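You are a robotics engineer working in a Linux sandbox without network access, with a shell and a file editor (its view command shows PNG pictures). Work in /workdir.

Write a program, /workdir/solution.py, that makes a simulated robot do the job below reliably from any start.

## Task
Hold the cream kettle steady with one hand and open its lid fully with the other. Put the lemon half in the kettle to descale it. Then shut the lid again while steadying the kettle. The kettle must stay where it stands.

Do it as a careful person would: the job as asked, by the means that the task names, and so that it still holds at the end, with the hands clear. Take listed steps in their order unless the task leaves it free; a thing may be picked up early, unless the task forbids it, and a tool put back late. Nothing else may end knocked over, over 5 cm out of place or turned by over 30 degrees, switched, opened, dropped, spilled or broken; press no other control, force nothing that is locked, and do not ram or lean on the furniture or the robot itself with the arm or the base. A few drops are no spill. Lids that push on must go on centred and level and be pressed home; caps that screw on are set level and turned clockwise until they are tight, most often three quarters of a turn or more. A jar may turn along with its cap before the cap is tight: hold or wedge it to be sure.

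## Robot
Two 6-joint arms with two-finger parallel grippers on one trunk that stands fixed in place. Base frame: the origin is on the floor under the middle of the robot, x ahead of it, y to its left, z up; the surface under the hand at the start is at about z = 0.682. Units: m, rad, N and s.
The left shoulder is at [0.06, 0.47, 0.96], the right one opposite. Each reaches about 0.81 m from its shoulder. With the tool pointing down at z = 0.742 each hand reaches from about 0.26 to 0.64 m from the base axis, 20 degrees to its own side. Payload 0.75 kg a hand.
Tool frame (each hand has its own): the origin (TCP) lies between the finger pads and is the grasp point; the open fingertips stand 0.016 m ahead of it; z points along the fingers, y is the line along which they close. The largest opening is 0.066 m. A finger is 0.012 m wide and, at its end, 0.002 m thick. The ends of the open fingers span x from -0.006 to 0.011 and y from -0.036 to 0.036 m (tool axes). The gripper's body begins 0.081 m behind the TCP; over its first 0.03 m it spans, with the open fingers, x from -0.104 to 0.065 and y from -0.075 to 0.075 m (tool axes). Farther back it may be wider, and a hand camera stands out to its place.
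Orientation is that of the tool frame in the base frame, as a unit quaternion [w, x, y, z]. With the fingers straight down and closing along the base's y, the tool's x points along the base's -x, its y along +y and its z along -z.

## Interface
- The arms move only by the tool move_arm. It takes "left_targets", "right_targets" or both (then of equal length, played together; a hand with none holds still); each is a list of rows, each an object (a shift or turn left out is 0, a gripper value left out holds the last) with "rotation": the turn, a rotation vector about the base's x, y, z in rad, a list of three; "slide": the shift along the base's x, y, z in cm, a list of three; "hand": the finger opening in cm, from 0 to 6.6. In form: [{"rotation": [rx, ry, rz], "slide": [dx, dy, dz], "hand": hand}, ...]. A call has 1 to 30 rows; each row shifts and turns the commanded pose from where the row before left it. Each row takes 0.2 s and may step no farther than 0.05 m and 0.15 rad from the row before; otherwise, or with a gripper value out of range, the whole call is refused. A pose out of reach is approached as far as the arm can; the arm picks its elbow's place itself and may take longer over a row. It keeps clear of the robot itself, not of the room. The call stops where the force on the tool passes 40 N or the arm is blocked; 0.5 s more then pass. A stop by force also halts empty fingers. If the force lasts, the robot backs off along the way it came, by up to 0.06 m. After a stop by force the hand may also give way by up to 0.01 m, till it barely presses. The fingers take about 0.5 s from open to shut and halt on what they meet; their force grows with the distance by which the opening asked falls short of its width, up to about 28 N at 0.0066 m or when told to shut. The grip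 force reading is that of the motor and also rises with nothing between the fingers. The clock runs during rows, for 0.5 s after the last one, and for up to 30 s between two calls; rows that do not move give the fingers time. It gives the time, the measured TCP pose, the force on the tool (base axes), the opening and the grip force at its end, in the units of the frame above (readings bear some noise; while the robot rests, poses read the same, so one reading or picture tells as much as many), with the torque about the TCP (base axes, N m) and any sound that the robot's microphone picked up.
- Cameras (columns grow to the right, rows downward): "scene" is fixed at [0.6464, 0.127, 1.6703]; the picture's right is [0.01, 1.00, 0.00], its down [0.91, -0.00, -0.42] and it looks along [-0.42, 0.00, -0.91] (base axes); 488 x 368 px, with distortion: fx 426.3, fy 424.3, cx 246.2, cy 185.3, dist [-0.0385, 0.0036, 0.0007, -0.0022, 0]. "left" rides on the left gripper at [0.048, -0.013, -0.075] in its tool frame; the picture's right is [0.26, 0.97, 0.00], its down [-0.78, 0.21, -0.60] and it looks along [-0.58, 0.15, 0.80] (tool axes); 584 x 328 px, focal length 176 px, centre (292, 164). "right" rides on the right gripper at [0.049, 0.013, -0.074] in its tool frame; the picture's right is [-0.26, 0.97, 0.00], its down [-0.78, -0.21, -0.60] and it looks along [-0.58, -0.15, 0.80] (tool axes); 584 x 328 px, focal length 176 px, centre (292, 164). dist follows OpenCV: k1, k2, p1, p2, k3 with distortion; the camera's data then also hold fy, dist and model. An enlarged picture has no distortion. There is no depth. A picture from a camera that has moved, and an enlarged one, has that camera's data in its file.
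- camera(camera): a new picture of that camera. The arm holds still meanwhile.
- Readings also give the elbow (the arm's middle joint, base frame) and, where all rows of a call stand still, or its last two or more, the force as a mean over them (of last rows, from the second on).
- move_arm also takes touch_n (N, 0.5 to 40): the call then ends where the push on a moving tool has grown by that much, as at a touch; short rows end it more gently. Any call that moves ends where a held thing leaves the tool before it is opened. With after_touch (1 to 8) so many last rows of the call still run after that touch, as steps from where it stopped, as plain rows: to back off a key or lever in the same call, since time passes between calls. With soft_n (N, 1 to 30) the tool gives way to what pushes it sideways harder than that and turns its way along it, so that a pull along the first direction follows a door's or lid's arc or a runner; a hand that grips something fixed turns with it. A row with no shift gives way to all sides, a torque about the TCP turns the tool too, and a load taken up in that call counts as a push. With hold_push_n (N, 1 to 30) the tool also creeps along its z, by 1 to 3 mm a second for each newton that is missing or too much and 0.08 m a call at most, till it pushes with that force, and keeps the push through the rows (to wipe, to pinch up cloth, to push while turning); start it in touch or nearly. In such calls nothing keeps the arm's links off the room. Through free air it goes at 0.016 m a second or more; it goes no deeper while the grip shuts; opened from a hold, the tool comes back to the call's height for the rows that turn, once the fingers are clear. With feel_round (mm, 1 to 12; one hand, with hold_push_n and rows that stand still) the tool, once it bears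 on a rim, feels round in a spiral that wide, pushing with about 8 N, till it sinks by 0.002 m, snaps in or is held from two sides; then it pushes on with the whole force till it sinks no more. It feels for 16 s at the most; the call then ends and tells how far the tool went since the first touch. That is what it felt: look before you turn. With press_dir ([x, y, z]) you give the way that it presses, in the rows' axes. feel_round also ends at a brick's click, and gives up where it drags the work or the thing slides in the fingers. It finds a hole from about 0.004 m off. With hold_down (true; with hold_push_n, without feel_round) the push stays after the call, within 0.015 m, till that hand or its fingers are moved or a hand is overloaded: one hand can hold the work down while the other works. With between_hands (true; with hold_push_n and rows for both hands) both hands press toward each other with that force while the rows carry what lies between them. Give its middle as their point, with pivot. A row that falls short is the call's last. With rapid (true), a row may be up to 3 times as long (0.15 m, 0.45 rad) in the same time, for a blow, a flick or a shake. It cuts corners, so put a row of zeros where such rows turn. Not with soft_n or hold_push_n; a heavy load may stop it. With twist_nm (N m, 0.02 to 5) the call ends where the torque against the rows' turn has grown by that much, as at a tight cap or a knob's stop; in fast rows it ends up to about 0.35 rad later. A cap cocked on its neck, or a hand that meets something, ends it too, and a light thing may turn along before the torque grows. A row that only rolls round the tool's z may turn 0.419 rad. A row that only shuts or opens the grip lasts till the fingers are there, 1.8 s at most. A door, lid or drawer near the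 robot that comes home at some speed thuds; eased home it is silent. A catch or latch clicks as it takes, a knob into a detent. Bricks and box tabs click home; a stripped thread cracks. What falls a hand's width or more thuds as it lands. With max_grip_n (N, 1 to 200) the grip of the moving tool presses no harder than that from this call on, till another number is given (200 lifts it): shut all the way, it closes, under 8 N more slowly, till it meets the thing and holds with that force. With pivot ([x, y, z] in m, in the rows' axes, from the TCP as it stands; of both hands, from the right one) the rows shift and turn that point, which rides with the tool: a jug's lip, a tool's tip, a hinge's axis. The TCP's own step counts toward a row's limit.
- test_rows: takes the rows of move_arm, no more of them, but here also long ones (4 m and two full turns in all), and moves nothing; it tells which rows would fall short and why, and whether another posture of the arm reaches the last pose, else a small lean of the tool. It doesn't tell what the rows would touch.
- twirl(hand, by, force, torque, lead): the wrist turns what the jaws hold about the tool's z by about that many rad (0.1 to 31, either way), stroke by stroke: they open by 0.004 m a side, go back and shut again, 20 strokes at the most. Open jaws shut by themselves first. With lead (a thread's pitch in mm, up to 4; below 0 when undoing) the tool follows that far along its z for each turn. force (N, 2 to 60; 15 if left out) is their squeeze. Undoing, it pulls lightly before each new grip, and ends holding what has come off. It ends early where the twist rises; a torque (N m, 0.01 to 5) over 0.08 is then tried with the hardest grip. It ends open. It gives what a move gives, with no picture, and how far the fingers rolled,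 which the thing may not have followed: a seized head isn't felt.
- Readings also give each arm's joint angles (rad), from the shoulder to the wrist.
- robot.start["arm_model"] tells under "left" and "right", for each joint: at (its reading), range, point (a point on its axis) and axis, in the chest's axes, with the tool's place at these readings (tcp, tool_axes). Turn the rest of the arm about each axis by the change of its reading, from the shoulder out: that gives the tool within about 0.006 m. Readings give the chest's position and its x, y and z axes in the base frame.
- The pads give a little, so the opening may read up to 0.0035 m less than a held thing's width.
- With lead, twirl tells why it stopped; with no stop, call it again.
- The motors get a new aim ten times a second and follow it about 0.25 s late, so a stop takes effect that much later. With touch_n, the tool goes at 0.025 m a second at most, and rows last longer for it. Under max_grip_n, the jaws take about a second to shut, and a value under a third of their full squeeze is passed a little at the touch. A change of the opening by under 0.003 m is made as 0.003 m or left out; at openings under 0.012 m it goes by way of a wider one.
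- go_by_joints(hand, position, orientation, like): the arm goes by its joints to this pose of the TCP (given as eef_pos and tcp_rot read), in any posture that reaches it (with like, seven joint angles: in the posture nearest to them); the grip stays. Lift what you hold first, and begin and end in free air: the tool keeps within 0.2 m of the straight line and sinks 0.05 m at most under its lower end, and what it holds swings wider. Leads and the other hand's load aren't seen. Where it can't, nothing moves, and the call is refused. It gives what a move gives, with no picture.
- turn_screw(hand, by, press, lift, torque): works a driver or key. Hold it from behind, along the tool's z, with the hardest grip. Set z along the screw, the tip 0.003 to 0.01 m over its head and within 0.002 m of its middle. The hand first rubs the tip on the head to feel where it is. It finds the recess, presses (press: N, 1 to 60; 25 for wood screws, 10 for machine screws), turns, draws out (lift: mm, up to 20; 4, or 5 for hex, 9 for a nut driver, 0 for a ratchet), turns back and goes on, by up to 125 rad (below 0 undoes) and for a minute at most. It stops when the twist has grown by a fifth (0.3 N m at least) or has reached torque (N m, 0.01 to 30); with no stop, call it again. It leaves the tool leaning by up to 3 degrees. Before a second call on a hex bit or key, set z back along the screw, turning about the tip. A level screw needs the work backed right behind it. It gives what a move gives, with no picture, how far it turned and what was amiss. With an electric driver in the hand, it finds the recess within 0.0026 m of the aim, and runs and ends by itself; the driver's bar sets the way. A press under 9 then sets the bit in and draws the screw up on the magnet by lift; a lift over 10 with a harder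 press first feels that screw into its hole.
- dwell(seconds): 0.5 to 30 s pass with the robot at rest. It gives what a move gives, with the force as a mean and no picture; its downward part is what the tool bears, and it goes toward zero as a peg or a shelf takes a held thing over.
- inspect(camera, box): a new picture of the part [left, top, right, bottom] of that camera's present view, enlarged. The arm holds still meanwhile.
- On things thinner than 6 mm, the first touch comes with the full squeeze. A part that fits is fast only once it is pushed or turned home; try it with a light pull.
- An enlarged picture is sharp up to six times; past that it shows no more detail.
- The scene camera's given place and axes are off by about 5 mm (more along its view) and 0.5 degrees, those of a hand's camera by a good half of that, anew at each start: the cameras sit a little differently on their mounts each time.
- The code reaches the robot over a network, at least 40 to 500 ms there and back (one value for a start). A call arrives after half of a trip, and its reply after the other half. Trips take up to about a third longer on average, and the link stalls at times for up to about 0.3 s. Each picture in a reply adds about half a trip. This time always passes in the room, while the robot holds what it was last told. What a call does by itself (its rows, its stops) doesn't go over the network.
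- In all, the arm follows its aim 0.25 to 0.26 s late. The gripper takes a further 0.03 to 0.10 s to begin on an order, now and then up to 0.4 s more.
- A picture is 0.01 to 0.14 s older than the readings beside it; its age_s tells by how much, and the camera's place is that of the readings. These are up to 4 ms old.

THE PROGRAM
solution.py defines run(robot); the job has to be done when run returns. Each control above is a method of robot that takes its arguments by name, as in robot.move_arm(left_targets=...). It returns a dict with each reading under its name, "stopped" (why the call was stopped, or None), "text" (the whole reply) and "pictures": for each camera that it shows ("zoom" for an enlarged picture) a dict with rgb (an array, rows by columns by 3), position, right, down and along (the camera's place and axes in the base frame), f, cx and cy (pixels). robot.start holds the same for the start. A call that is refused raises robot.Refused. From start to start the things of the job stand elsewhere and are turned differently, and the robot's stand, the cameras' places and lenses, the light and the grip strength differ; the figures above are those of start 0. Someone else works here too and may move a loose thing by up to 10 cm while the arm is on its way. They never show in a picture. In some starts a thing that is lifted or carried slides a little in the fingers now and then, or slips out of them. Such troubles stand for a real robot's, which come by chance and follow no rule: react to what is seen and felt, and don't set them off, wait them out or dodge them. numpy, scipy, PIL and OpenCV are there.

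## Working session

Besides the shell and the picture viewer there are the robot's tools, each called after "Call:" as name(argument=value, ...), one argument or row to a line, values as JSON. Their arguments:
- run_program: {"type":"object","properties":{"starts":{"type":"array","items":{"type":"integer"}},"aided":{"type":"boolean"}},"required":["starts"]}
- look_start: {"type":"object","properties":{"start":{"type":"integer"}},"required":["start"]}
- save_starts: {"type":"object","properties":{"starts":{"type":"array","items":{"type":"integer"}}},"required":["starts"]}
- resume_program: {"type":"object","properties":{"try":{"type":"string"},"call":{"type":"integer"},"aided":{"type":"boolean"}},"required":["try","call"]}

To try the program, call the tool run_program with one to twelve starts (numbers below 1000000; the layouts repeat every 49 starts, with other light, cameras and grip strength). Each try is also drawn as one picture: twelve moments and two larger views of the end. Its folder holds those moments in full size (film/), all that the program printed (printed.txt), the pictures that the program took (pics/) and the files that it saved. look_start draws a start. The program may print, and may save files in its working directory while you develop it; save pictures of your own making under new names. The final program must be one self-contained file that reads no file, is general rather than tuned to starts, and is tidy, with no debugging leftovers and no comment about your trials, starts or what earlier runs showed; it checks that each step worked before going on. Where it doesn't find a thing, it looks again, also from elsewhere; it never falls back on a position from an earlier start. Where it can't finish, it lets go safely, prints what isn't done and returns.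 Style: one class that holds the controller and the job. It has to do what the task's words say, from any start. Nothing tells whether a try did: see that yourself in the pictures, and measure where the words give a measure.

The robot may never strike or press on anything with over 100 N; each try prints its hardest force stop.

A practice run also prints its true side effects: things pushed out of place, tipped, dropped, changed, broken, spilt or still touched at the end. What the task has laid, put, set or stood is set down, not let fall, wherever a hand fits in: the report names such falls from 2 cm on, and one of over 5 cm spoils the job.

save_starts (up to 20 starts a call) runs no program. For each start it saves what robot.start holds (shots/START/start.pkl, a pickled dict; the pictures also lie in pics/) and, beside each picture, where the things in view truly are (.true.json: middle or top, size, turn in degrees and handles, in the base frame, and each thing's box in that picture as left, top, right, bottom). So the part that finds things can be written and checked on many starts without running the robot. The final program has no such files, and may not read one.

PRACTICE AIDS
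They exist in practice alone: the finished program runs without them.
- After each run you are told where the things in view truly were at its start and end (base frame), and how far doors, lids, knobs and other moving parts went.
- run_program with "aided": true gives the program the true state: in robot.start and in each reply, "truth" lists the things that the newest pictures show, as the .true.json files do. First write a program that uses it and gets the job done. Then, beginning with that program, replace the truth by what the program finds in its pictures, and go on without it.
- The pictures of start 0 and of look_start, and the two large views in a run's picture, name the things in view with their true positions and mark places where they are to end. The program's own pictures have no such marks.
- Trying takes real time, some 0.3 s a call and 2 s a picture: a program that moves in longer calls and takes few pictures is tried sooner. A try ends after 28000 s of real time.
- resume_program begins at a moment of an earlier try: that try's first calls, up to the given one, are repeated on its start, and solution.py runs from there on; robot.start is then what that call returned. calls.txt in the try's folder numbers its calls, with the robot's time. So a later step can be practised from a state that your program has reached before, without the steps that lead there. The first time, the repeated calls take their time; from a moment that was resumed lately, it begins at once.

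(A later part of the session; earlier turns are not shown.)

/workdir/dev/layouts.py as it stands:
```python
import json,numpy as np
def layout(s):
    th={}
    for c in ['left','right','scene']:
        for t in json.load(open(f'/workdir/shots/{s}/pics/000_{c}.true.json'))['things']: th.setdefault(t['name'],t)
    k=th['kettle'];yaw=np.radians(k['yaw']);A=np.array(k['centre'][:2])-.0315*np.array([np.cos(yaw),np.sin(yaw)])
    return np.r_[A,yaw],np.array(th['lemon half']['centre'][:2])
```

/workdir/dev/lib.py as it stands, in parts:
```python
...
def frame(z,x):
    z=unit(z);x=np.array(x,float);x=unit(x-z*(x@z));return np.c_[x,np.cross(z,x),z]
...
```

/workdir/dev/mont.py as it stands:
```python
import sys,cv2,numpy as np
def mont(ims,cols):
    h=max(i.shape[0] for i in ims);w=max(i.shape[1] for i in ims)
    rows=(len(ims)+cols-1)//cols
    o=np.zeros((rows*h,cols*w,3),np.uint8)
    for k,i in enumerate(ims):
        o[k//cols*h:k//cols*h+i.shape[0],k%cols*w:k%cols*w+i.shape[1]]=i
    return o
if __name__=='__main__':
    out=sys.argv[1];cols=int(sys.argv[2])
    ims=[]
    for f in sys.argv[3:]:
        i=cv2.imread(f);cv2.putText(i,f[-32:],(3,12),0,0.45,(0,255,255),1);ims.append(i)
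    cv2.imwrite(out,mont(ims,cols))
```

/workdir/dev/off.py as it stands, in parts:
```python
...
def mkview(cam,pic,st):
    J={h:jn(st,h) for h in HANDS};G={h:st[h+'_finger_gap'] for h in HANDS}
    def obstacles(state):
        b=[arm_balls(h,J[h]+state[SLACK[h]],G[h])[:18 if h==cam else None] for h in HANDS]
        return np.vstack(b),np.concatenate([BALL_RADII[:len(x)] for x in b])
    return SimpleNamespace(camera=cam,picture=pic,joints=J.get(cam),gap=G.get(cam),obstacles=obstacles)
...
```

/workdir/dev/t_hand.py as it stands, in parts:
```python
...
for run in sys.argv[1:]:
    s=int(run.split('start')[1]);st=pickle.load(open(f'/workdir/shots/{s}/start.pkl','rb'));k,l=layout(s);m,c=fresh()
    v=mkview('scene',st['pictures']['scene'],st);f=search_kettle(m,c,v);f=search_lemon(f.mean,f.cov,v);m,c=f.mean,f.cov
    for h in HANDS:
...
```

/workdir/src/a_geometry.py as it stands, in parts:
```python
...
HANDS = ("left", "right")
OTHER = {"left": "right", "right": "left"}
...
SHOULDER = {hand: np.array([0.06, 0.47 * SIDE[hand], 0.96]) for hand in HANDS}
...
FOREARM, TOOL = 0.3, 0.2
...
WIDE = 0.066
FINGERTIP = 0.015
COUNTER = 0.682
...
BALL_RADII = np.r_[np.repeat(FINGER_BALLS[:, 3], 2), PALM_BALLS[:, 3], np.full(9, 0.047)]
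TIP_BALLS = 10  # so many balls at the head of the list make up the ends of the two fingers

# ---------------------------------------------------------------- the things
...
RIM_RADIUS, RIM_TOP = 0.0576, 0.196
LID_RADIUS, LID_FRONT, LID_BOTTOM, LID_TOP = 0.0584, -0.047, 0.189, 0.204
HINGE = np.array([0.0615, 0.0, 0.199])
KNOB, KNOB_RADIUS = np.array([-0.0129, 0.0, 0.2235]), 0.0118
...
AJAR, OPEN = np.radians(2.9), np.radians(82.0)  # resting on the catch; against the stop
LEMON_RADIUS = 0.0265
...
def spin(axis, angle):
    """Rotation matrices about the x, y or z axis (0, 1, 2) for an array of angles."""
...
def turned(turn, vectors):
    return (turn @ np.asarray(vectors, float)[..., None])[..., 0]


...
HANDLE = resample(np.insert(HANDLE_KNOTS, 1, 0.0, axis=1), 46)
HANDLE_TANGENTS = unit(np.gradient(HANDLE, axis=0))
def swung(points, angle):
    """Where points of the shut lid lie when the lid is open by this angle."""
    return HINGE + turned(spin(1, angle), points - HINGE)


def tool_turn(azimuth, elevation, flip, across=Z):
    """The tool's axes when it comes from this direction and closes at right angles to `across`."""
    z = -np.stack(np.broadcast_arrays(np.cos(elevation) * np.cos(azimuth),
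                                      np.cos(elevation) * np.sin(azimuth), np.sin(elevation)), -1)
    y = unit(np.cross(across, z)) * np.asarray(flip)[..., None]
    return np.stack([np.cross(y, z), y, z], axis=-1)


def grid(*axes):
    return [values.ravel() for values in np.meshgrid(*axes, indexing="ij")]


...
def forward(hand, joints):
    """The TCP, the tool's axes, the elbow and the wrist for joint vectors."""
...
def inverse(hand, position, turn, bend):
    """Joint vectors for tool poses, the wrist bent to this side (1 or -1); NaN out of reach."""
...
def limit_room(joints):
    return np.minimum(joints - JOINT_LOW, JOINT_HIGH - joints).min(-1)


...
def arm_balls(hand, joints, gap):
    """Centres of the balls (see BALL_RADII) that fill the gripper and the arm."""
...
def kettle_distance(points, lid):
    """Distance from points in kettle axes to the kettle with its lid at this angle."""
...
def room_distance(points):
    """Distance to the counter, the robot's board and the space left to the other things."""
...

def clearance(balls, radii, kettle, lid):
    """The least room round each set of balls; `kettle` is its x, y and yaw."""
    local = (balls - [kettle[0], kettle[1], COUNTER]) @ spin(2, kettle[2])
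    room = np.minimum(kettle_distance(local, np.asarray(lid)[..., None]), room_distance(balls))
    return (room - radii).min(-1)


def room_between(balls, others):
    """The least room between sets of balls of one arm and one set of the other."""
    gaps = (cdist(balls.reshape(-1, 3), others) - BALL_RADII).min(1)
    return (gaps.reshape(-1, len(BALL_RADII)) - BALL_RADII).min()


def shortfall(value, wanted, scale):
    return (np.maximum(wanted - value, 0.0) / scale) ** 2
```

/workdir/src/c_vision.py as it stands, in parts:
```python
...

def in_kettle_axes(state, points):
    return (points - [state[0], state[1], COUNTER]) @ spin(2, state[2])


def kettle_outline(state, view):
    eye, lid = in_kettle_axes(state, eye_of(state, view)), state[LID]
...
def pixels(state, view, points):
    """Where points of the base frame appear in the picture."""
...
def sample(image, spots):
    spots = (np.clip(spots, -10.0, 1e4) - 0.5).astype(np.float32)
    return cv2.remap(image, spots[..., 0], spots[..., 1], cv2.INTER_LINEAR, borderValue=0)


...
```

```bash
cd /workdir/dev; cat > t_edge.py <<'E'
from off import *
ims=[]
for s in range(49):
    st=pickle.load(open(f'/workdir/shots/{s}/start.pkl','rb'));v=mkview('scene',st['pictures']['scene'],st);k,l=layout(s)
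    xs=np.arange(.15,.75,.005);ys=np.arange(-.45,.45,.005);P=np.stack(np.broadcast_arrays(xs[:,None],ys[None],COUNTER),-1)
    im=sample(v.picture['rgb'],pixels(np.zeros(36),v,P))[:,:,::-1].copy()
    for x in(.3,):im[int((x-.15)/.005),::4]=(0,0,255)
    cv2.putText(im,str(s),(2,12),0,.45,(0,255,255));ims.append(im)
cv2.imwrite('m1.png',mont(ims,7))
E
python t_edge.py
```

```text
(no output)
```

View /workdir/dev/m1.png

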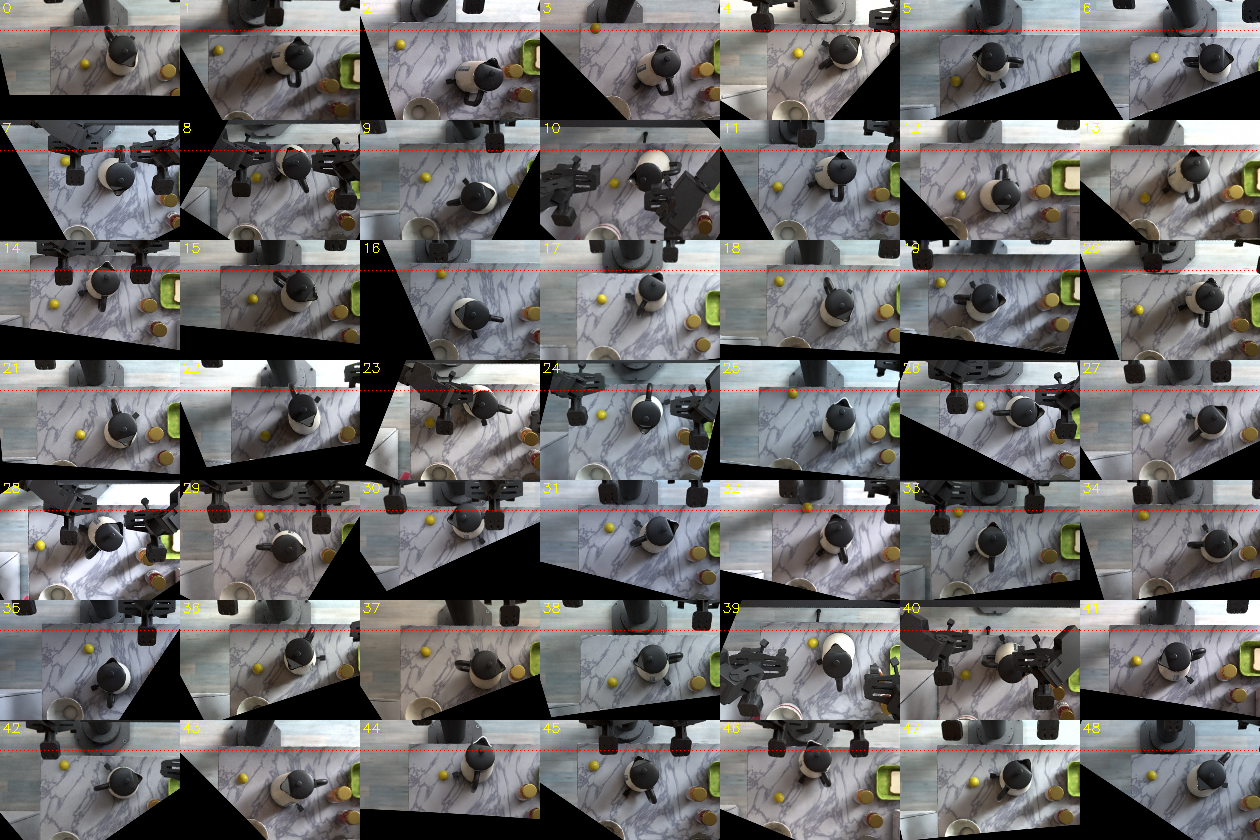

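```bash
cd /workdir; python - <<'E'
s=open('src/a_geometry.py').read()
s=s.replace('''def clearance(balls, radii, kettle, lid):
    """The least room round each set of balls; `kettle` is its x, y and yaw."""
    local = (balls - [kettle[0], kettle[1], COUNTER]) @ spin(2, kettle[2])
    room = np.minimum(kettle_distance(local, np.asarray(lid)[..., None]), room_distance(balls))
    return (room - radii).min(-1)
''','''def in_kettle_axes(kettle, points):
    """Points of the base frame in the axes of a kettle given by its x, y and yaw."""
    return (points - [kettle[0], kettle[1], COUNTER]) @ spin(2, kettle[2])


def clearance(balls, kettle, lid):
    """The room between each of an arm's balls and the kettle or the furniture."""
    from_kettle = kettle_distance(in_kettle_axes(kettle, balls), np.asarray(lid)[..., None])
    return np.minimum(from_kettle, room_distance(balls)) - BALL_RADII
''')
s=s.replace('''def room_between(balls, others):
    """The least room between sets of balls of one arm and one set of the other."""
    gaps = (cdist(balls.reshape(-1, 3), others) - BALL_RADII).min(1)
    return (gaps.reshape(-1, len(BALL_RADII)) - BALL_RADII).min()
''','''def room_between(balls, others):
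    """The room between each of an arm's balls and the other arm's."""
    gaps = (cdist(balls.reshape(-1, 3), others) - BALL_RADII).min(1)
    return gaps.reshape(balls.shape[:-1]) - BALL_RADII
''')
s=s.replace('''TIP_BALLS = 10  # so many balls at the head of the list make up the ends of the two fingers
''','''BALLS = np.arange(len(BALL_RADII))  # the fingers' come first, in pairs from the tips back
''')
open('src/a_geometry.py','w').write(s)
s=open('src/c_vision.py').read()
s=s.replace('''def in_kettle_axes(state, points):
    return (points - [state[0], state[1], COUNTER]) @ spin(2, state[2])


''','')
open('src/c_vision.py','w').write(s)
E
cat > src/b_planner.py <<'E'
# ---------------------------------------------------------------- grips

STANDOFF = 0.09
HANDLE_GAP, KNOB_GAP = 0.05, 0.05
UNLATCHED = 0.2
SLOT = np.array([-0.0525, 0.0, 0.1985])  # between the rim and the lid's front edge, behind the spout
FORK_AXES = np.stack([Y, Z, X], 1)  # level, pointing at the handle, one finger above the other
FORK_LIDS = np.radians([2.0, 12.0, 25.0, 45.0, 65.0, 83.0])
FORK_TURNS = [0.0, 0.08, 0.25, 0.55, 0.85, 1.0]  # shares of the way from the first pose to the last
FORK_DEPTHS = [0.0, 0.2, 0.4, 0.65, 0.85, 1.0]


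def to_base(kettle, position, turn):
    """Poses in kettle axes as poses in the base frame."""
    yaw = spin(2, kettle[2])
    return position @ yaw.T + [kettle[0], kettle[1], COUNTER], yaw @ turn


def backed(position, turn, distance):
    return position - np.asarray(distance)[..., None] * turn[..., 2], turn


def raised(position, turn, height):
    return position + height * Z, turn


def handle_pose(grip):
    turn = tool_turn(grip["azimuth"], grip["elevation"], grip["flip"], HANDLE_TANGENTS[grip["at"]])
    return backed(HANDLE[grip["at"]], turn, -0.003)


def knob_pose(grip, lid):
    """The tool on the knob; it turns with the lid by the share `follow`, the rest slips in the pads."""
    slip = (1 - grip["follow"]) * grip["sweep"] / 2
    normal = turned(spin(1, slip), Z)
    turn = spin(1, grip["follow"] * lid) @ tool_turn(grip["azimuth"], grip["elevation"], grip["flip"], normal)
    return backed(swung(KNOB, lid), turn, 0.005)


def fork_pose(grip, lid, gap=WIDE, tip=None):
    """The tool with its lower fingertip under the lid at this angle, or at the point `tip`."""
    share, depth = np.interp(lid, FORK_LIDS, FORK_TURNS), np.interp(lid, FORK_LIDS, FORK_DEPTHS)
    turn = (spin(1, grip["pitch"] + share * (grip["last_pitch"] - grip["pitch"]))
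            @ spin(2, grip["skew"] + share * grip["veer"]) @ spin(0, share * grip["roll"]) @ FORK_AXES)
    if tip is None:
        lever = 0.101 + depth * (grip["lever"] - 0.101)
        tip = swung(np.stack(np.broadcast_arrays(HINGE[0] - lever, 0.0, LID_BOTTOM), -1), lid)
    tip = tip + (0.01 * np.sin(grip["skew"]) * (1 - depth) + grip["aside"] * depth)[..., None] * Y
    lower = turned(turn, FINGERTIP * Z - np.asarray(gap)[..., None] / 2 * Y)
    turn = turn @ spin(2, (1 - grip["flip"]) * np.pi / 2)
    return tip - lower - 0.0025 * turn[..., 0], turn


def lemon_pose(grip, lemon):
    """The tool with its fingertips just above the counter on both sides of the lemon."""
    turn = tool_turn(grip["azimuth"], grip["elevation"], grip["flip"])
    height = COUNTER + 0.002 + 0.007 * np.cos(grip["elevation"])
    tip = np.stack(np.broadcast_arrays(lemon[0], lemon[1], height), -1)
    return tip + 0.01 * turn[..., 2] * (X + Y) - FINGERTIP * turn[..., 2] - 0.0025 * turn[..., 0], turn


def drop_pose(grip):
    """The tool with the lemon in or just over the kettle's mouth."""
    turn = tool_turn(grip["azimuth"], grip["elevation"], grip["flip"]) @ spin(2, grip["roll"])
    lemon = np.stack(np.broadcast_arrays(-grip["ahead"], 0.0, RIM_TOP + grip["height"]), -1)
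    return backed(lemon, turn, 0.003)


# ---------------------------------------------------------------- planning

def candidates(**axes):
    """Every combination of these values, as columns that broadcast along a track."""
    return {name: values[:, None] for name, values in zip(axes, grid(*axes.values()))}


def only(grips, wanted):
    return {name: column[wanted.ravel()] for name, column in grips.items()}


def around(step):
    return np.radians(np.arange(0.0, 360.0, step))


def joined(*poses):
    """Poses of all candidates, one after the other along the track."""
    shapes = [np.broadcast_shapes(position.shape[:-1], turn.shape[:-2]) for position, turn in poses]
    return (np.concatenate([np.broadcast_to(p, s + (3,)) for (p, _), s in zip(poses, shapes)], 1),
            np.concatenate([np.broadcast_to(t, s + (3, 3)) for (_, t), s in zip(poses, shapes)], 1))


def rank(hand, grips, track, gaps, lids, kettle, dislike, touching=False, keep=300):
    """The grips whose track the arm can follow with all but the touching balls clear, best first."""
    stretch = np.linalg.norm(track[0] - TOOL * track[1][..., 2] - SHOULDER[hand], axis=-1).max(1)
    near = np.flatnonzero(stretch < 0.596)
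    joints = np.concatenate([inverse(hand, track[0][near], track[1][near], bend) for bend in (1, -1)])
    source = np.tile(near, 2)
    room, bent = limit_room(joints).min(1), np.abs(joints[..., 4]).min(1)
    smooth = np.abs(np.diff(joints, axis=1)).max((1, 2)) < 1.2
    cost = (dislike[source, 0] + shortfall(-stretch[source], -0.51, 0.03) + shortfall(room, 0.45, 0.25)
            + shortfall(-stretch[source], -0.575, 0.006) + shortfall(bent, 0.55, 0.18)
            + 0.03 * np.abs(joints[:, 0, [3, 5]]).sum(1))
    usable = np.flatnonzero(smooth & (room > 0.12) & (bent > 0.2))
    usable = usable[np.argsort(cost[usable])[:5 * keep]]
    joints, source = joints[usable], source[usable]
    balls = arm_balls(hand, joints, np.broadcast_to(gaps, track[0].shape[:2])[source])
    touching = np.broadcast_to(touching, (len(stretch), len(BALLS)))[source, None]
    room = np.where(touching, 1.0, clearance(balls, kettle, lids)).min((1, 2), initial=1.0)
    cost = np.where(room > 0.001, cost[usable] + shortfall(room, 0.012, 0.007), np.inf)
    return [SimpleNamespace(hand=hand, cost=cost[k], joints=joints[k], balls=balls[k],
                            grip={name: column[source[k], 0] for name, column in grips.items()})
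            for k in np.argsort(cost)[:keep] if np.isfinite(cost[k])]


def handle_plans(hand, kettle):
    grips = candidates(at=[7, 10, 13, 16, 19, 22], azimuth=around(10),
                       elevation=np.radians([0, 12, 24, 36, 48, 60, 75]), flip=[1, -1])
    grips = only(grips, np.abs((handle_pose(grips)[1][..., 2] * HANDLE_TANGENTS[grips["at"]]).sum(-1)) < 0.8)
    pose = handle_pose(grips)
    slant = np.abs((pose[1][..., 2] * HANDLE_TANGENTS[grips["at"]]).sum(-1))
    track = joined(backed(*pose, STANDOFF), backed(*pose, 0.04), pose, pose)
    dislike = shortfall(-slant, -0.4, 0.25) + 0.3 * (grips["flip"] < 0)
    lids = np.array([0.0, 0.0, 0.0, OPEN])
    return rank(hand, grips, to_base(kettle, *track), HANDLE_GAP, lids, kettle, dislike, BALLS < 2, 500)


def knob_plans(hand, kettle, sweep):
    """Grips on the knob that take the lid from shut to the angle `sweep`."""
    whole = sweep == OPEN
    grips = candidates(azimuth=around(12), elevation=np.radians([17, 22, 30, 38, 46, 55, 65, 78]),
                       follow=np.linspace(0.0, 1.0, 6 if whole else 1), flip=[1, -1], sweep=[sweep])
    lids = np.linspace(0.0, sweep, 7 if whole else 2)
    swing = knob_pose(grips, lids)
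    track = joined(backed(*knob_pose(grips, lids[:1]), STANDOFF), swing,
                   backed(*knob_pose(grips, lids[-1:]), STANDOFF - 0.02))
    normals = turned(spin(1, lids), Z)
    skew = np.abs((swing[1][..., 1] * normals).sum(-1)).max(1, keepdims=True)
    rise = -(swing[1][..., 2] * normals).sum(-1).max(1, keepdims=True)
    dislike = (skew / 0.25) ** 2 + shortfall(rise, 0.5, 0.2) + 100 * ((skew > 0.45) | (rise < 0.25))
    return rank(hand, grips, to_base(kettle, *track), KNOB_GAP, np.r_[0.0, lids, sweep], kettle, dislike, BALLS < 6)


def fork_plans(hand, kettle):
    """Ways to get one finger under the lid's front edge, lift it, and later hook it with the other."""
    toward = in_kettle_axes(kettle, SHOULDER[hand])
    side = -np.sign(toward[1])
    grips = candidates(pitch=np.radians([42, 50, 58]), skew=side * np.radians([-12, 0, 12, 24, 34, 42, 50]),
                       last_pitch=np.radians([0, 15, 30, 45]), veer=side * np.radians([-12, 0, 15]),
                       roll=side * np.radians([0, 35, 70]), lever=[0.055, 0.07], aside=side * np.array([0.0, 0.018]),
                       gap=[0.04, 0.053, WIDE], flip=[1, -1])
    position, turn = fork_pose(grips, OPEN, grips["gap"])
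    hook = swung(position + turned(turn, FINGERTIP * Z + (grips["flip"] * grips["gap"] / 2)[..., None] * Y), -OPEN)
    overlap = np.minimum(LID_RADIUS - np.hypot(hook[..., 0], hook[..., 1]), hook[..., 0] - LID_FRONT)
    wanted = (overlap > 0.008) & (hook[..., 2] > LID_TOP + 0.006) & (turn[..., 0, 2] > 0.4)
    grips, overlap = only(grips, wanted), overlap[wanted][:, None]
    entry = fork_pose(grips, FORK_LIDS[:1], tip=SLOT)
    last = fork_pose(grips, FORK_LIDS[-1:])
    track = joined(backed(*entry, STANDOFF), entry, fork_pose(grips, FORK_LIDS),
                   fork_pose(grips, np.array([OPEN]), grips["gap"]), backed(*last, 0.03), backed(*last, 0.07))
    lids = np.r_[AJAR, AJAR, np.minimum(FORK_LIDS, OPEN), OPEN, OPEN, OPEN]
    gaps = np.where(np.arange(len(lids)) == len(lids) - 3, grips["gap"], WIDE)
    dislike = ((grips["skew"] / 0.45) ** 2 + shortfall(grips["pitch"], 0.87, 0.14) + (grips["roll"] / 1.2) ** 2
               + (grips["veer"] / 0.6) ** 2 + shortfall(overlap, 0.018, 0.008) + 5 * grips["gap"])
    lower_finger = (BALLS < 14) & (BALLS % 2 == (grips["flip"] > 0))
    return rank(hand, grips, to_base(kettle, *track), gaps, lids, kettle, dislike, lower_finger)


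def pick_plans(hand, kettle, lemon, lid):
    grips = candidates(azimuth=around(10), elevation=np.radians([44, 50, 57, 65, 75, 85]), flip=[1, -1])
    pose = lemon_pose(grips, lemon)
    track = joined(backed(*pose, STANDOFF + 0.02), backed(*pose, 0.05), pose, raised(*pose, 0.06))
    dislike = shortfall(grips["elevation"], 1.1, 0.3) + 0.5 * (grips["flip"] < 0)
    return rank(hand, grips, track, WIDE, lid, kettle, dislike, BALLS < 10)


def drop_plans(hand, kettle):
    grips = candidates(azimuth=around(10), elevation=np.radians([15, 25, 35, 45, 57, 70]), flip=[1, -1],
                       height=[-0.014, 0.0, 0.012, 0.024, 0.034], ahead=[0.008, 0.017], roll=[-0.5, 0.0, 0.5])
    pose = drop_pose(grips)
    track = joined(backed(*raised(*pose, 0.06), 0.06), raised(*pose, 0.06), pose)
    dislike = (((grips["height"] + 0.014) / 0.025) ** 2 + 0.5 * (grips["flip"] < 0)
               + 100 * (grips["ahead"] - 0.008) + 2 * np.abs(grips["roll"]))
    return rank(hand, grips, to_base(kettle, *track), WIDE, OPEN, kettle, dislike, keep=1000)


def best_beside(plans, other):
    """The best of these plans that stays clear of the other arm's balls, with its cost there."""
    best, least = None, np.inf
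    for plan in plans:
        if plan.cost >= least:
            break
        room = room_between(plan.balls, other).min()
        cost = plan.cost + shortfall(room, 0.035, 0.015)
        if room > 0.008 and cost < least:
            best, least = plan, cost
    return best, least


def plan_lid(kettle):
    """Which hand holds the handle and how, and how the other one works the lid."""
    best = SimpleNamespace(cost=80.0, hold=None)
    for holder in HANDS:
        holds, opener = handle_plans(holder, kettle), OTHER[holder]
        if not holds:
            continue
        ways = ([knob_plans(opener, kettle, OPEN)], [knob_plans(opener, kettle, UNLATCHED), fork_plans(opener, kettle)])
        for hold in holds:
            for way in ways:
                cost = hold.cost + 4.0 * (len(way) - 1)
                if not all(way) or cost + sum(plans[0].cost for plans in way) >= best.cost:
                    continue
                chosen, costs = zip(*[best_beside(plans, hold.balls[-1]) for plans in way])
                if cost + sum(costs) < best.cost:
                    best = SimpleNamespace(cost=cost + sum(costs), hold=hold, knob=chosen[0],
                                           fork=chosen[1] if len(way) > 1 else None)
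    return best if best.hold else None


def least_cost(plans):
    return plans[0].cost if plans else np.inf


def plan_relay(kettle, lemon, lid, giver):
    """A free place on the counter where this hand can set the lemon for the other to take."""
    places = np.stack(grid(np.arange(SAFE_FRONT, 0.5, 0.03), np.arange(-0.1, 0.12, 0.03)), 1)
    local = in_kettle_axes(kettle, np.c_[places, np.full(len(places), COUNTER + LEMON_RADIUS)])
    places = places[kettle_distance(local, lid) > 0.06]
    costs = [sum(least_cost(pick_plans(hand, kettle, place, lid)) for hand in (giver, OTHER[giver]))
             + 2 * np.linalg.norm(place - lemon) for place in places]
    return places[np.argmin(costs)] if min(costs, default=np.inf) < np.inf else None


E
sed -i 's/^BOARD_FRONT, BOARD_TOP.*/&\nSAFE_FRONT = 0.37  # from here on a thing stands well inside the counter'"'"'s front edge/' src/a_geometry.py
cat > dev/plans.py <<'E'
from off import *
def g(p):
    if p is None: return '-'
    d=np.linalg.norm(forward(p.hand,p.joints)[3]-SHOULDER[p.hand],axis=1).max()
    return p.hand[0].upper()+'%.1f['%p.cost+','.join(f'{np.degrees(v):.0f}' if k in('azimuth','elevation','pitch','skew','last_pitch','veer','roll') else f'{v*1000:.0f}' if k in('lever','aside','gap','height','ahead') else f'{v:g}' for k,v in p.grip.items() if k!='sweep')+']%.0f'%(d*1000)
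L=sorted(range(49),key=lambda s:layout(s)[0][2]) if len(sys.argv)<2 else map(int,sys.argv[1:])
for s in L:
    k,l=layout(s);t=time.time();P=plan_lid(k);t=time.time()-t;o=f'{s} {np.degrees(k[2]):.0f} '
    if P: o+=f'{P.cost:.1f} H {g(P.hold)} K {g(P.knob)} F {g(P.fork)}'
    for h in HANDS:
        a=pick_plans(h,k,l,OPEN);b=drop_plans(h,k);o+=' |%.0f %.0f'%(least_cost(a),least_cost(b))
    print(o.replace('inf','-'),flush=True)
print(t)
E
cd dev; python plans.py 19 9 27 17 2 25 44 20 35 33 11 1 39 13 32 3 8 23 16 43 38 41 48 36 12
```

```text
19 -95 9.0 H R0.1[16,10,24,1]448 K L0.4[204,38,0,1]517 F L4.6[42,12,45,15,35,70,0,53,-1]555 |- 1 |0 6
9 -77 9.0 H R3.0[16,310,12,1]543 K L0.1[192,55,0,1]496 F L1.9[42,0,45,15,0,55,18,53,-1]519 |- 1 |0 -
27 -48 13.0 H R7.1[7,280,12,1]560 K L0.0[192,78,0,1]487 F L1.8[42,-12,45,0,0,55,18,53,1]459 |- 1 |0 -
17 -29 7.9 H R2.0[7,280,12,1]534 K L0.0[168,78,0,1]508 F L1.8[42,12,45,-0,-0,55,-18,53,-1]483 |- 1 |0 3
2 -18  |- 1 |0 7
25 -13 25.5 H L6.5[10,100,12,-1]562 K R5.8[264,22,0,1]557 F R9.2[42,42,15,0,35,55,0,66,1]567 |2 1 |0 6
44 -10 7.9 H R5.1[10,260,12,-1]552 K L2.6[108,17,1,1]537 F - |- 1 |1 3
20 -5 17.3 H L2.0[10,100,12,-1]496 K R3.6[264,22,0,1]548 F R7.7[42,34,15,0,35,55,0,66,1]561 |- 1 |0 5
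35 -4  |1 1 |0 9
33 -2 10.2 H R3.7[10,260,12,-1]539 K L0.1[132,55,0,1]510 F L2.4[42,-0,45,-15,-35,55,-0,66,-1]523 |- 1 |0 1
11 1 9.1 H L0.9[7,80,24,-1]513 K R0.4[264,30,0,-1]519 F R3.7[42,24,30,0,35,55,0,66,-1]537 |- 1 |0 2
1 3 10.2 H L1.9[7,80,24,-1]535 K R0.6[264,30,0,-1]526 F R3.8[42,24,30,0,35,55,0,66,-1]533 |- 1 |0 2
39 5 11.0 H L0.5[7,70,24,-1]497 K R1.3[264,30,0,1]540 F R5.2[42,24,30,0,35,55,0,66,1]553 |2 1 |1 3
13 7 8.6 H L1.3[7,80,24,-1]524 K R0.2[204,38,0,1]502 F R3.1[42,12,45,15,35,70,0,53,-1]533 |- 1 |1 1
32 15 13.2 H L0.5[7,70,24,-1]509 K R1.5[204,38,0,1]543 F R7.2[42,12,15,15,35,55,0,66,1]545 |0 1 |0 3
3 16 20.7 H L2.0[10,100,12,-1]499 K R3.8[240,30,0,1]562 F R10.9[50,42,0,0,70,70,0,53,1]552 |- 1 |0 4
8 22 8.1 H L0.1[10,40,36,1]514 K R0.3[192,38,0,1]520 F R3.8[50,12,30,0,35,55,0,66,-1]532 |- 1 |0 1
23 75 10.8 H L0.1[13,330,36,1]493 K R0.5[192,38,0,1]526 F R6.2[50,-12,30,-15,-35,55,-0,66,1]566 |- 1 |0 2
16 80 16.6 H L0.1[13,10,48,1]508 K R3.0[132,30,0,1]543 F R9.5[50,-42,0,-0,-70,70,-0,53,-1]553 |1 3 |0 3
43 98 12.5 H L0.1[13,340,36,1]474 K R1.8[108,30,0,1]544 F R6.7[42,-24,30,-0,-35,55,-0,66,-1]558 |- 5 |0 3
38 101 15.0 H L0.1[13,330,36,1]476 K R2.8[108,30,0,1]555 F R8.1[42,-24,30,-0,-35,55,-0,66,-1]570 |- 4 |2 3
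41 106 7.0 H L0.1[19,80,24,1]414 K R0.2[144,46,0,1]518 F R2.8[42,-12,45,-15,-35,70,-0,53,-1]527 |- - |0 1
48 139 20.8 H L0.1[13,330,36,1]276 K R5.8[84,22,0,1]554 F R11.0[42,-50,30,-0,-35,70,-0,53,-1]572 |- - |0 6
36 152 4.3 H R3.8[7,80,12,1]548 K L0.1[348,78,0.2,-1]513 F - |- - |1 8
12 178 0.7 H R0.1[19,70,24,1]439 K L0.6[288,30,1,1]527 F - |- - |1 -
1.234102725982666
```

```bash
cd /workdir/dev; cat > t_p.py <<'E'
from off import *
exec(open('plans.py').read().split('L=sorted')[0])
for s in (2,35):
    k,l=layout(s)
    for h in HANDS:
        print(s,h,[g(p[0]) if p else None for p in (handle_plans(h,k),knob_plans(h,k,UNLATCHED),knob_plans(h,k,OPEN),fork_plans(h,k))])
k,l=layout(12)
for h in HANDS:
  for az in (70,80,90,100,110):
    o=''
    for el in (15,25,35,45):
        gr=dict(azimuth=np.radians(az*-SIDE[h]),elevation=np.radians(el),flip=1,height=.03,ahead=.017,roll=0.)
        p,t=to_base(k,*drop_pose(gr));q=inverse(h,p,t,1);c=clearance(arm_balls(h,q,WIDE),k,OPEN)
        o+=' %d: %.3f %.3f b%d'%(el,np.linalg.norm(p-TOOL*t[:,2]-SHOULDER[h]),c.min(),c.argmin())
    print(h,az,o)
E
python t_p.py
```

```text
2 left [None, 'L0.0[168,55,0,1]507', None, 'L2.9[50,-0,30,-0,-0,55,-18,53,1]518']
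2 right [None, 'R6.2[264,22,0,1]562', None, 'R9.7[42,42,15,0,35,55,0,66,1]570']
35 left [None, 'L0.0[156,55,0,1]498', None, 'L2.3[42,-0,45,-15,-35,55,-0,66,1]517']
35 right [None, 'R8.2[252,22,0,1]576', None, 'R14.5[42,34,15,0,35,55,0,66,1]583']
left 70  15: 0.510 -0.017 b15 25: 0.521 -0.017 b15 35: 0.537 -0.017 b15 45: 0.559 -0.017 b15
left 80  15: 0.535 -0.013 b17 25: 0.544 -0.013 b17 35: 0.557 -0.016 b18 45: 0.576 -0.019 b18
left 90  15: 0.565 -0.005 b17 25: 0.571 -0.006 b17 35: 0.581 -0.007 b17 45: 0.596 -0.010 b18
left 100  15: 0.597 0.005 b17 25: 0.601 0.003 b17 35: 0.608 nan b0 45: 0.618 nan b0
left 110  15: 0.631 nan b0 25: 0.632 nan b0 35: 0.636 nan b0 45: 0.643 nan b0
right 70  15: 0.520 -0.017 b14 25: 0.532 -0.017 b14 35: 0.550 -0.017 b14 45: 0.573 -0.017 b14
right 80  15: 0.542 -0.013 b16 25: 0.551 -0.013 b16 35: 0.567 -0.016 b22 45: 0.587 -0.019 b22
right 90  15: 0.568 -0.005 b16 25: 0.576 -0.006 b16 35: 0.589 -0.007 b16 45: 0.605 -0.010 b22
right 100  15: 0.599 0.005 b16 25: 0.604 0.003 b16 35: 0.614 nan b0 45: 0.627 nan b0
right 110  15: 0.632 nan b0 25: 0.635 nan b0 35: 0.641 nan b0 45: 0.650 nan b0
```

```bash
cd /workdir/dev; cat > t_p.py <<'E'
from off import *
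for s in (2,35):
  k,l=layout(s);h='left'
  for at in (7,10,13,19):
   for az in (95,105,115,125):
    o=''
    for el in (0,12,24,36):
        gr=dict(azimuth=np.radians(az),elevation=np.radians(el),flip=-1,at=at)
        p,t=to_base(k,*handle_pose(gr));q=inverse(h,p,t,1);B=arm_balls(h,q,.05);c=(kettle_distance(in_kettle_axes(k,B),OPEN)-BALL_RADII)[2:];r=room_distance(B)-BALL_RADII
        o+=' | %.0f %.0f b%d r%.0f'%(1e3*np.linalg.norm(p-TOOL*t[:,2]-SHOULDER[h]),1e3*c.min(),c.argmin()+2,1e3*r.min())
    print(s,at,az,o)
import json
for s in (2,35,3,9,12,16,25):
    th={}
    for c in ['left','right','scene']:
        for t in json.load(open(f'/workdir/shots/{s}/pics/000_{c}.true.json'))['things']: th[(t['name'],tuple(t['centre']))]=t
    print(s,[(n,c[:2],t.get('foot_top_z',[0,0])[1]) for (n,c),t in th.items() if 'kettle' not in n and 'lemon' not in n])
E
python t_p.py
```

```text
2 7 95  | 658 nan b2 rnan | 653 nan b2 rnan | 653 nan b2 rnan | 656 nan b2 rnan
2 7 105  | 625 nan b2 rnan | 621 nan b2 rnan | 622 nan b2 rnan | 629 nan b2 rnan
2 7 115  | 593 -22 b33 r-11 | 590 -23 b33 r10 | 593 -21 b21 r27 | 604 -21 b21 r25
2 7 125  | 565 -29 b33 r-3 | 562 -29 b33 r11 | 568 -20 b33 r29 | 581 -21 b22 r37
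2 10 95  | 673 nan b2 rnan | 669 nan b2 rnan | 668 nan b2 rnan | 671 nan b2 rnan
2 10 105  | 640 nan b2 rnan | 636 nan b2 rnan | 637 nan b2 rnan | 644 nan b2 rnan
2 10 115  | 609 nan b2 rnan | 605 -10 b17 r6 | 609 nan b2 rnan | 619 nan b2 rnan
2 10 125  | 580 -22 b32 r4 | 577 -21 b18 r11 | 583 -20 b21 r26 | 596 -28 b31 r23
2 13 95  | 686 nan b2 rnan | 681 nan b2 rnan | 679 nan b2 rnan | 681 nan b2 rnan
2 13 105  | 652 nan b2 rnan | 648 nan b2 rnan | 648 nan b2 rnan | 654 nan b2 rnan
2 13 115  | 621 nan b2 rnan | 617 nan b2 rnan | 620 nan b2 rnan | 629 nan b2 rnan
2 13 125  | 593 -17 b19 r-14 | 589 -29 b33 r4 | 594 -32 b33 r7 | 607 nan b2 rnan
2 19 95  | 696 nan b2 rnan | 689 nan b2 rnan | 686 nan b2 rnan | 687 nan b2 rnan
2 19 105  | 663 nan b2 rnan | 657 nan b2 rnan | 656 nan b2 rnan | 660 nan b2 rnan
2 19 115  | 632 nan b2 rnan | 626 nan b2 rnan | 627 nan b2 rnan | 635 nan b2 rnan
2 19 125  | 604 -16 b17 r-21 | 599 -16 b17 r-21 | 602 -16 b15 r-4 | 613 nan b2 rnan
35 7 95  | 604 -5 b16 r-11 | 600 -6 b16 r9 | 602 -6 b21 r15 | 609 nan b2 rnan
35 7 105  | 573 -13 b16 r-11 | 570 -15 b16 r9 | 573 -18 b22 r28 | 584 -19 b21 r27
35 7 115  | 545 -22 b33 r-11 | 542 -23 b33 r9 | 548 -21 b21 r29 | 562 -21 b21 r37
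35 7 125  | 523 -29 b33 r-11 | 520 -29 b33 r8 | 527 -20 b33 r29 | 544 -21 b22 r37
35 10 95  | 619 nan b2 rnan | 615 nan b2 rnan | 617 nan b2 rnan | 623 nan b2 rnan
35 10 105  | 588 -4 b17 r-13 | 585 0 b17 r6 | 588 -2 b32 r12 | 598 -14 b32 r10
35 10 115  | 560 -15 b33 r-12 | 557 -10 b17 r6 | 563 -9 b21 r27 | 576 -18 b31 r23
35 10 125  | 537 -22 b32 r-12 | 534 -21 b18 r6 | 542 -20 b21 r27 | 558 -28 b31 r34
35 13 95  | 632 nan b2 rnan | 627 nan b2 rnan | 628 nan b2 rnan | 634 nan b2 rnan
35 13 105  | 600 -7 b18 r-14 | 596 -11 b33 r-6 | 599 -25 b33 r-7 | 609 nan b2 rnan
35 13 115  | 572 -19 b23 r-14 | 569 -22 b33 r4 | 573 -32 b33 r8 | 586 -27 b33 r4
35 13 125  | 549 -17 b19 r-14 | 546 -29 b33 r4 | 552 -32 b33 r23 | 568 -29 b33 r17
35 19 95  | 643 nan b2 rnan | 636 nan b2 rnan | 635 nan b2 rnan | 639 nan b2 rnan
35 19 105  | 612 nan b2 rnan | 606 -7 b18 r-21 | 606 nan b2 rnan | 614 nan b2 rnan
35 19 115  | 584 -18 b18 r-21 | 578 -20 b23 r-21 | 581 -20 b23 r-6 | 592 -19 b23 r-1
35 19 125  | 561 -16 b17 r-21 | 555 -16 b17 r-21 | 560 -16 b15 r-6 | 574 -22 b17 r12
2 [('lid', (0.52, 0.265), 0.783)]
35 [('lid', (0.52, 0.315), 0.783), ('apricot jam jar', (0.52, 0.315), 0.78), ('lid', (0.63, 0.36), 0.783)]
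3 [('lid', (0.52, 0.315), 0.783), ('apricot jam jar', (0.52, 0.315), 0.78)]
9 [('lid', (0.52, 0.315), 0.783), ('apricot jam jar', (0.52, 0.315), 0.78), ('lid', (0.63, 0.36), 0.783)]
12 [('lid', (0.52, 0.215), 0.783), ('apricot jam jar', (0.52, 0.215), 0.78)]
16 [('lid', (0.52, 0.365), 0.783)]
25 [('lid', (0.52, 0.315), 0.783), ('apricot jam jar', (0.52, 0.315), 0.78), ('lid', (0.63, 0.36), 0.783), ('strawberry jam jar', (0.63, 0.36), 0.78), ('slice of bread', (0.449, 0.51), 0), ('toaster browning dial', (0.573, 0.54), 0)]
```

```bash
cd /workdir; python dev/mont.py dev/m1.png 2 shots/35/pics/000_left.png shots/2/pics/000_left.png shots/35/pics/000_right.png shots/2/pics/000_scene.png
```

```text
(no output)
```

View /workdir/dev/m1.png

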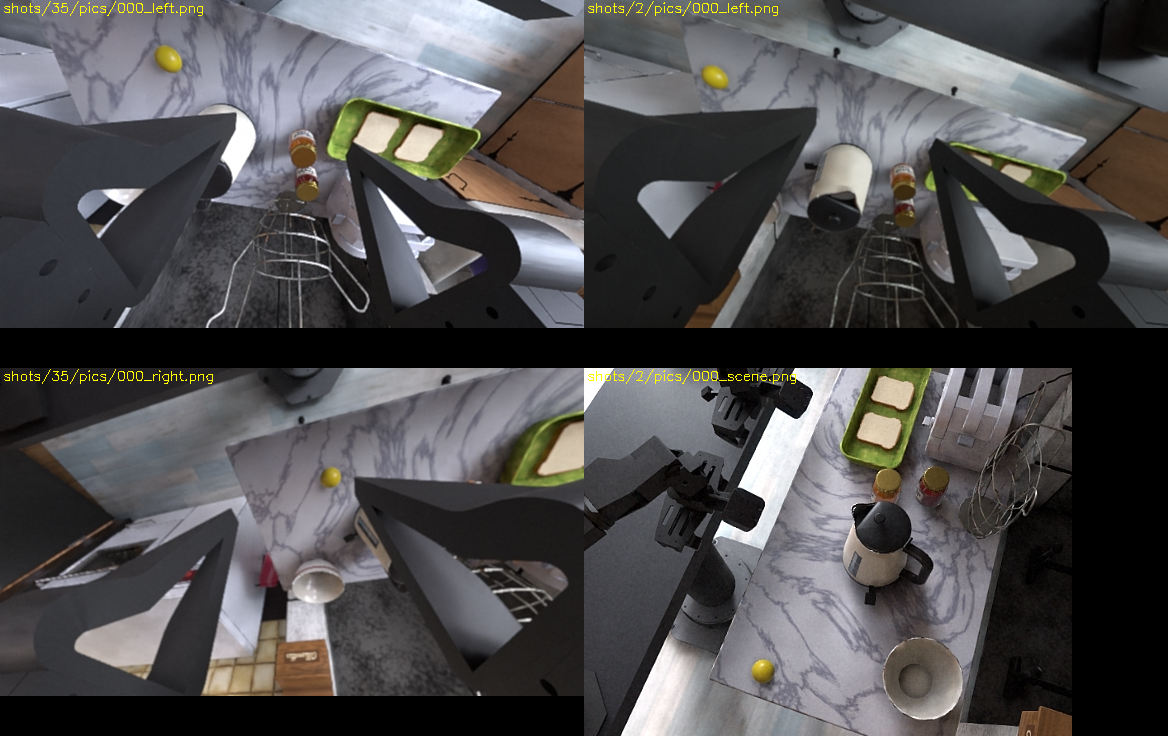

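```bash
cd /workdir; python - <<'E'
s=open('src/b_planner.py').read()
s=s.replace("HANDLE_GAP, KNOB_GAP = 0.05, 0.05","HANDLE_GAP, KNOB_GAP, DROP_GAP = 0.044, 0.048, 0.06")
s=s.replace('''    return backed(HANDLE[grip["at"]], turn, -0.003)
''','''    return backed(HANDLE[grip["at"]], turn @ spin(2, grip["roll"]), grip["shy"])
''')
s=s.replace('''                       elevation=np.radians([0, 12, 24, 36, 48, 60, 75]), flip=[1, -1])
''','''                       elevation=np.radians([0, 12, 24, 36, 48, 60]), flip=[1, -1],
                       roll=[-0.35, 0.0, 0.35], shy=[-0.003, 0.006])
''')
s=s.replace("at=[7, 10, 13, 16, 19, 22], azimuth=around(10)","at=[6, 8, 10, 13, 16, 19, 22], azimuth=around(7.5)")
s=s.replace('''    dislike = shortfall(-slant, -0.4, 0.25) + 0.3 * (grips["flip"] < 0)
    lids = np.array([0.0, 0.0, 0.0, OPEN])
    return rank(hand, grips, to_base(kettle, *track), HANDLE_GAP, lids, kettle, dislike, BALLS < 2, 500)
''','''    dislike = shortfall(-slant, -0.4, 0.25) + 0.3 * (grips["flip"] < 0) + 3.0 * (grips["roll"] != 0) + 2.0 * (grips["shy"] > 0)
    lids, gaps = np.array([0.0, 0.0, 0.0, OPEN]), np.array([HANDLE_GAP] * 3 + [0.034])
    return rank(hand, grips, to_base(kettle, *track), gaps, lids, kettle, dislike, BALLS < 2, 600)
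''')
s=s.replace('''def drop_pose(grip):
    """The tool with the lemon in or just over the kettle's mouth."""
    turn = tool_turn(grip["azimuth"], grip["elevation"], grip["flip"]) @ spin(2, grip["roll"])
    lemon = np.stack(np.broadcast_arrays(-grip["ahead"], 0.0, RIM_TOP + grip["height"]), -1)
    return backed(lemon, turn, 0.003)
''','''def drop_pose(grip, lowered=True):
    """The tool with the lemon in the kettle's mouth or, before it is lowered, clear above the rim."""
    turn = tool_turn(grip["azimuth"], grip["elevation"], grip["flip"]) @ spin(2, grip["roll"])
    height = RIM_TOP + (grip["height"] if lowered else 0.042)
    return backed(np.stack(np.broadcast_arrays(-grip["ahead"], 0.0, height), -1), turn, grip["shy"])
''')
s=s.replace('''ahead=[0.008, 0.017], roll=[-0.5, 0.0, 0.5])
    pose = drop_pose(grips)
    track = joined(backed(*raised(*pose, 0.06), 0.06), raised(*pose, 0.06), pose)
''','''ahead=[0.008, 0.018], shy=[0.003, 0.012],
                       roll=[-0.5, 0.0, 0.5])
    above = drop_pose(grips, False)
    track = joined(backed(*above, STANDOFF), above, drop_pose(grips))
''')
s=s.replace('''               + 100 * (grips["ahead"] - 0.008) + 2 * np.abs(grips["roll"]))
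    return rank(hand, grips, to_base(kettle, *track), WIDE, OPEN''','''               + 100 * (grips["ahead"] + grips["shy"] - 0.011) + 2 * np.abs(grips["roll"]))
    return rank(hand, grips, to_base(kettle, *track), DROP_GAP, OPEN''')
open('src/b_planner.py','w').write(s)
E
cd dev; sed -i "s/'height','ahead')/'height','ahead','shy')/" plans.py; python plans.py 2 35 25 27 12 36 48 20 3
```

```text
2 -18  |- 0 |0 6
35 -4  |1 0 |0 7
25 -13 24.7 H L5.7[10,105,24,-1,0,6]544 K R5.8[264,22,0,1]557 F R9.2[42,42,15,0,35,55,0,66,1]567 |2 0 |0 5
27 -48 13.4 H R7.5[16,278,12,-1,0,6]551 K L0.0[192,78,0,1]487 F L1.8[42,-12,45,0,0,55,18,53,1]459 |- 1 |0 -
12 178 1.5 H R0.9[16,75,12,1,0,-3]439 K L0.6[288,30,1,1]527 F - |- - |1 -
36 152 5.2 H R4.7[6,75,12,1,0,-3]553 K L0.1[348,78,0.2,-1]513 F - |- - |1 6
48 139 11.1 H R10.4[10,105,12,-1,0,6]560 K L0.4[300,55,0.8,-1]507 F - |- - |0 6
20 -5 17.7 H L2.4[8,90,24,-1,0,-3]517 K R3.6[264,22,0,1]548 F R7.7[42,34,15,0,35,55,0,66,1]561 |- 0 |0 4
3 16 21.1 H L2.5[8,90,24,-1,0,-3]520 K R3.8[240,30,0,1]562 F R10.9[50,42,0,0,70,70,0,53,1]552 |- 1 |0 4
0.7856121063232422
```

```bash
cd /workdir; python - <<'E'
s=open('src/b_planner.py').read()
a=s.index("    usable = usable[np.argsort(cost[usable])[:5 * keep]]");b=s.index("def handle_plans")
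s=s[:a]+'''    usable = usable[np.argsort(cost[usable])]
    gaps = np.broadcast_to(gaps, track[0].shape[:2])
    touching = np.broadcast_to(touching, (len(stretch), len(BALLS)))
    plans = []
    while len(usable) and len(plans) < keep:
        batch, usable = usable[:1000], usable[1000:]
        balls = arm_balls(hand, joints[batch], gaps[source[batch]])
        rooms = np.where(touching[source[batch], None], 1.0, clearance(balls, kettle, lids)).min((1, 2))
        plans += [SimpleNamespace(hand=hand, cost=cost[k] + shortfall(room, 0.012, 0.007), joints=joints[k], balls=swept,
                                  grip={name: column[source[k], 0] for name, column in grips.items()})
                  for k, room, swept in zip(batch, rooms, balls) if room > 0.001]
    return sorted(plans, key=lambda plan: plan.cost)[:keep]


'''+s[b:]
open('src/b_planner.py','w').write(s)
E
cd dev; python plans.py 2 35 25 27 12 36 48 20 3
```

```text
2 -18  |- 0 |0 6
35 -4  |1 0 |0 7
25 -13 24.7 H L5.7[10,105,24,-1,0,6]544 K R5.8[264,22,0,1]557 F R9.2[42,42,15,0,35,55,0,66,1]567 |2 0 |0 5
27 -48 13.4 H R7.5[16,278,12,-1,0,6]551 K L0.0[192,78,0,1]487 F L1.8[42,-12,45,0,0,55,18,53,1]459 |- 1 |0 -
12 178 1.5 H R0.9[16,75,12,1,0,-3]439 K L0.6[288,30,1,1]527 F - |- 23 |1 -
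36 152 5.2 H R4.7[6,75,12,1,0,-3]553 K L0.1[348,78,0.2,-1]513 F - |- 13 |1 6
48 139 11.1 H R10.4[10,105,12,-1,0,6]560 K L0.4[300,55,0.8,-1]507 F - |- - |0 6
20 -5 17.7 H L2.4[8,90,24,-1,0,-3]517 K R3.6[264,22,0,1]548 F R7.7[42,34,15,0,35,55,0,66,1]561 |- 0 |0 4
3 16 21.1 H L2.5[8,90,24,-1,0,-3]520 K R3.8[240,30,0,1]562 F R10.9[50,42,0,0,70,70,0,53,1]552 |- 1 |0 4
1.066842794418335
```

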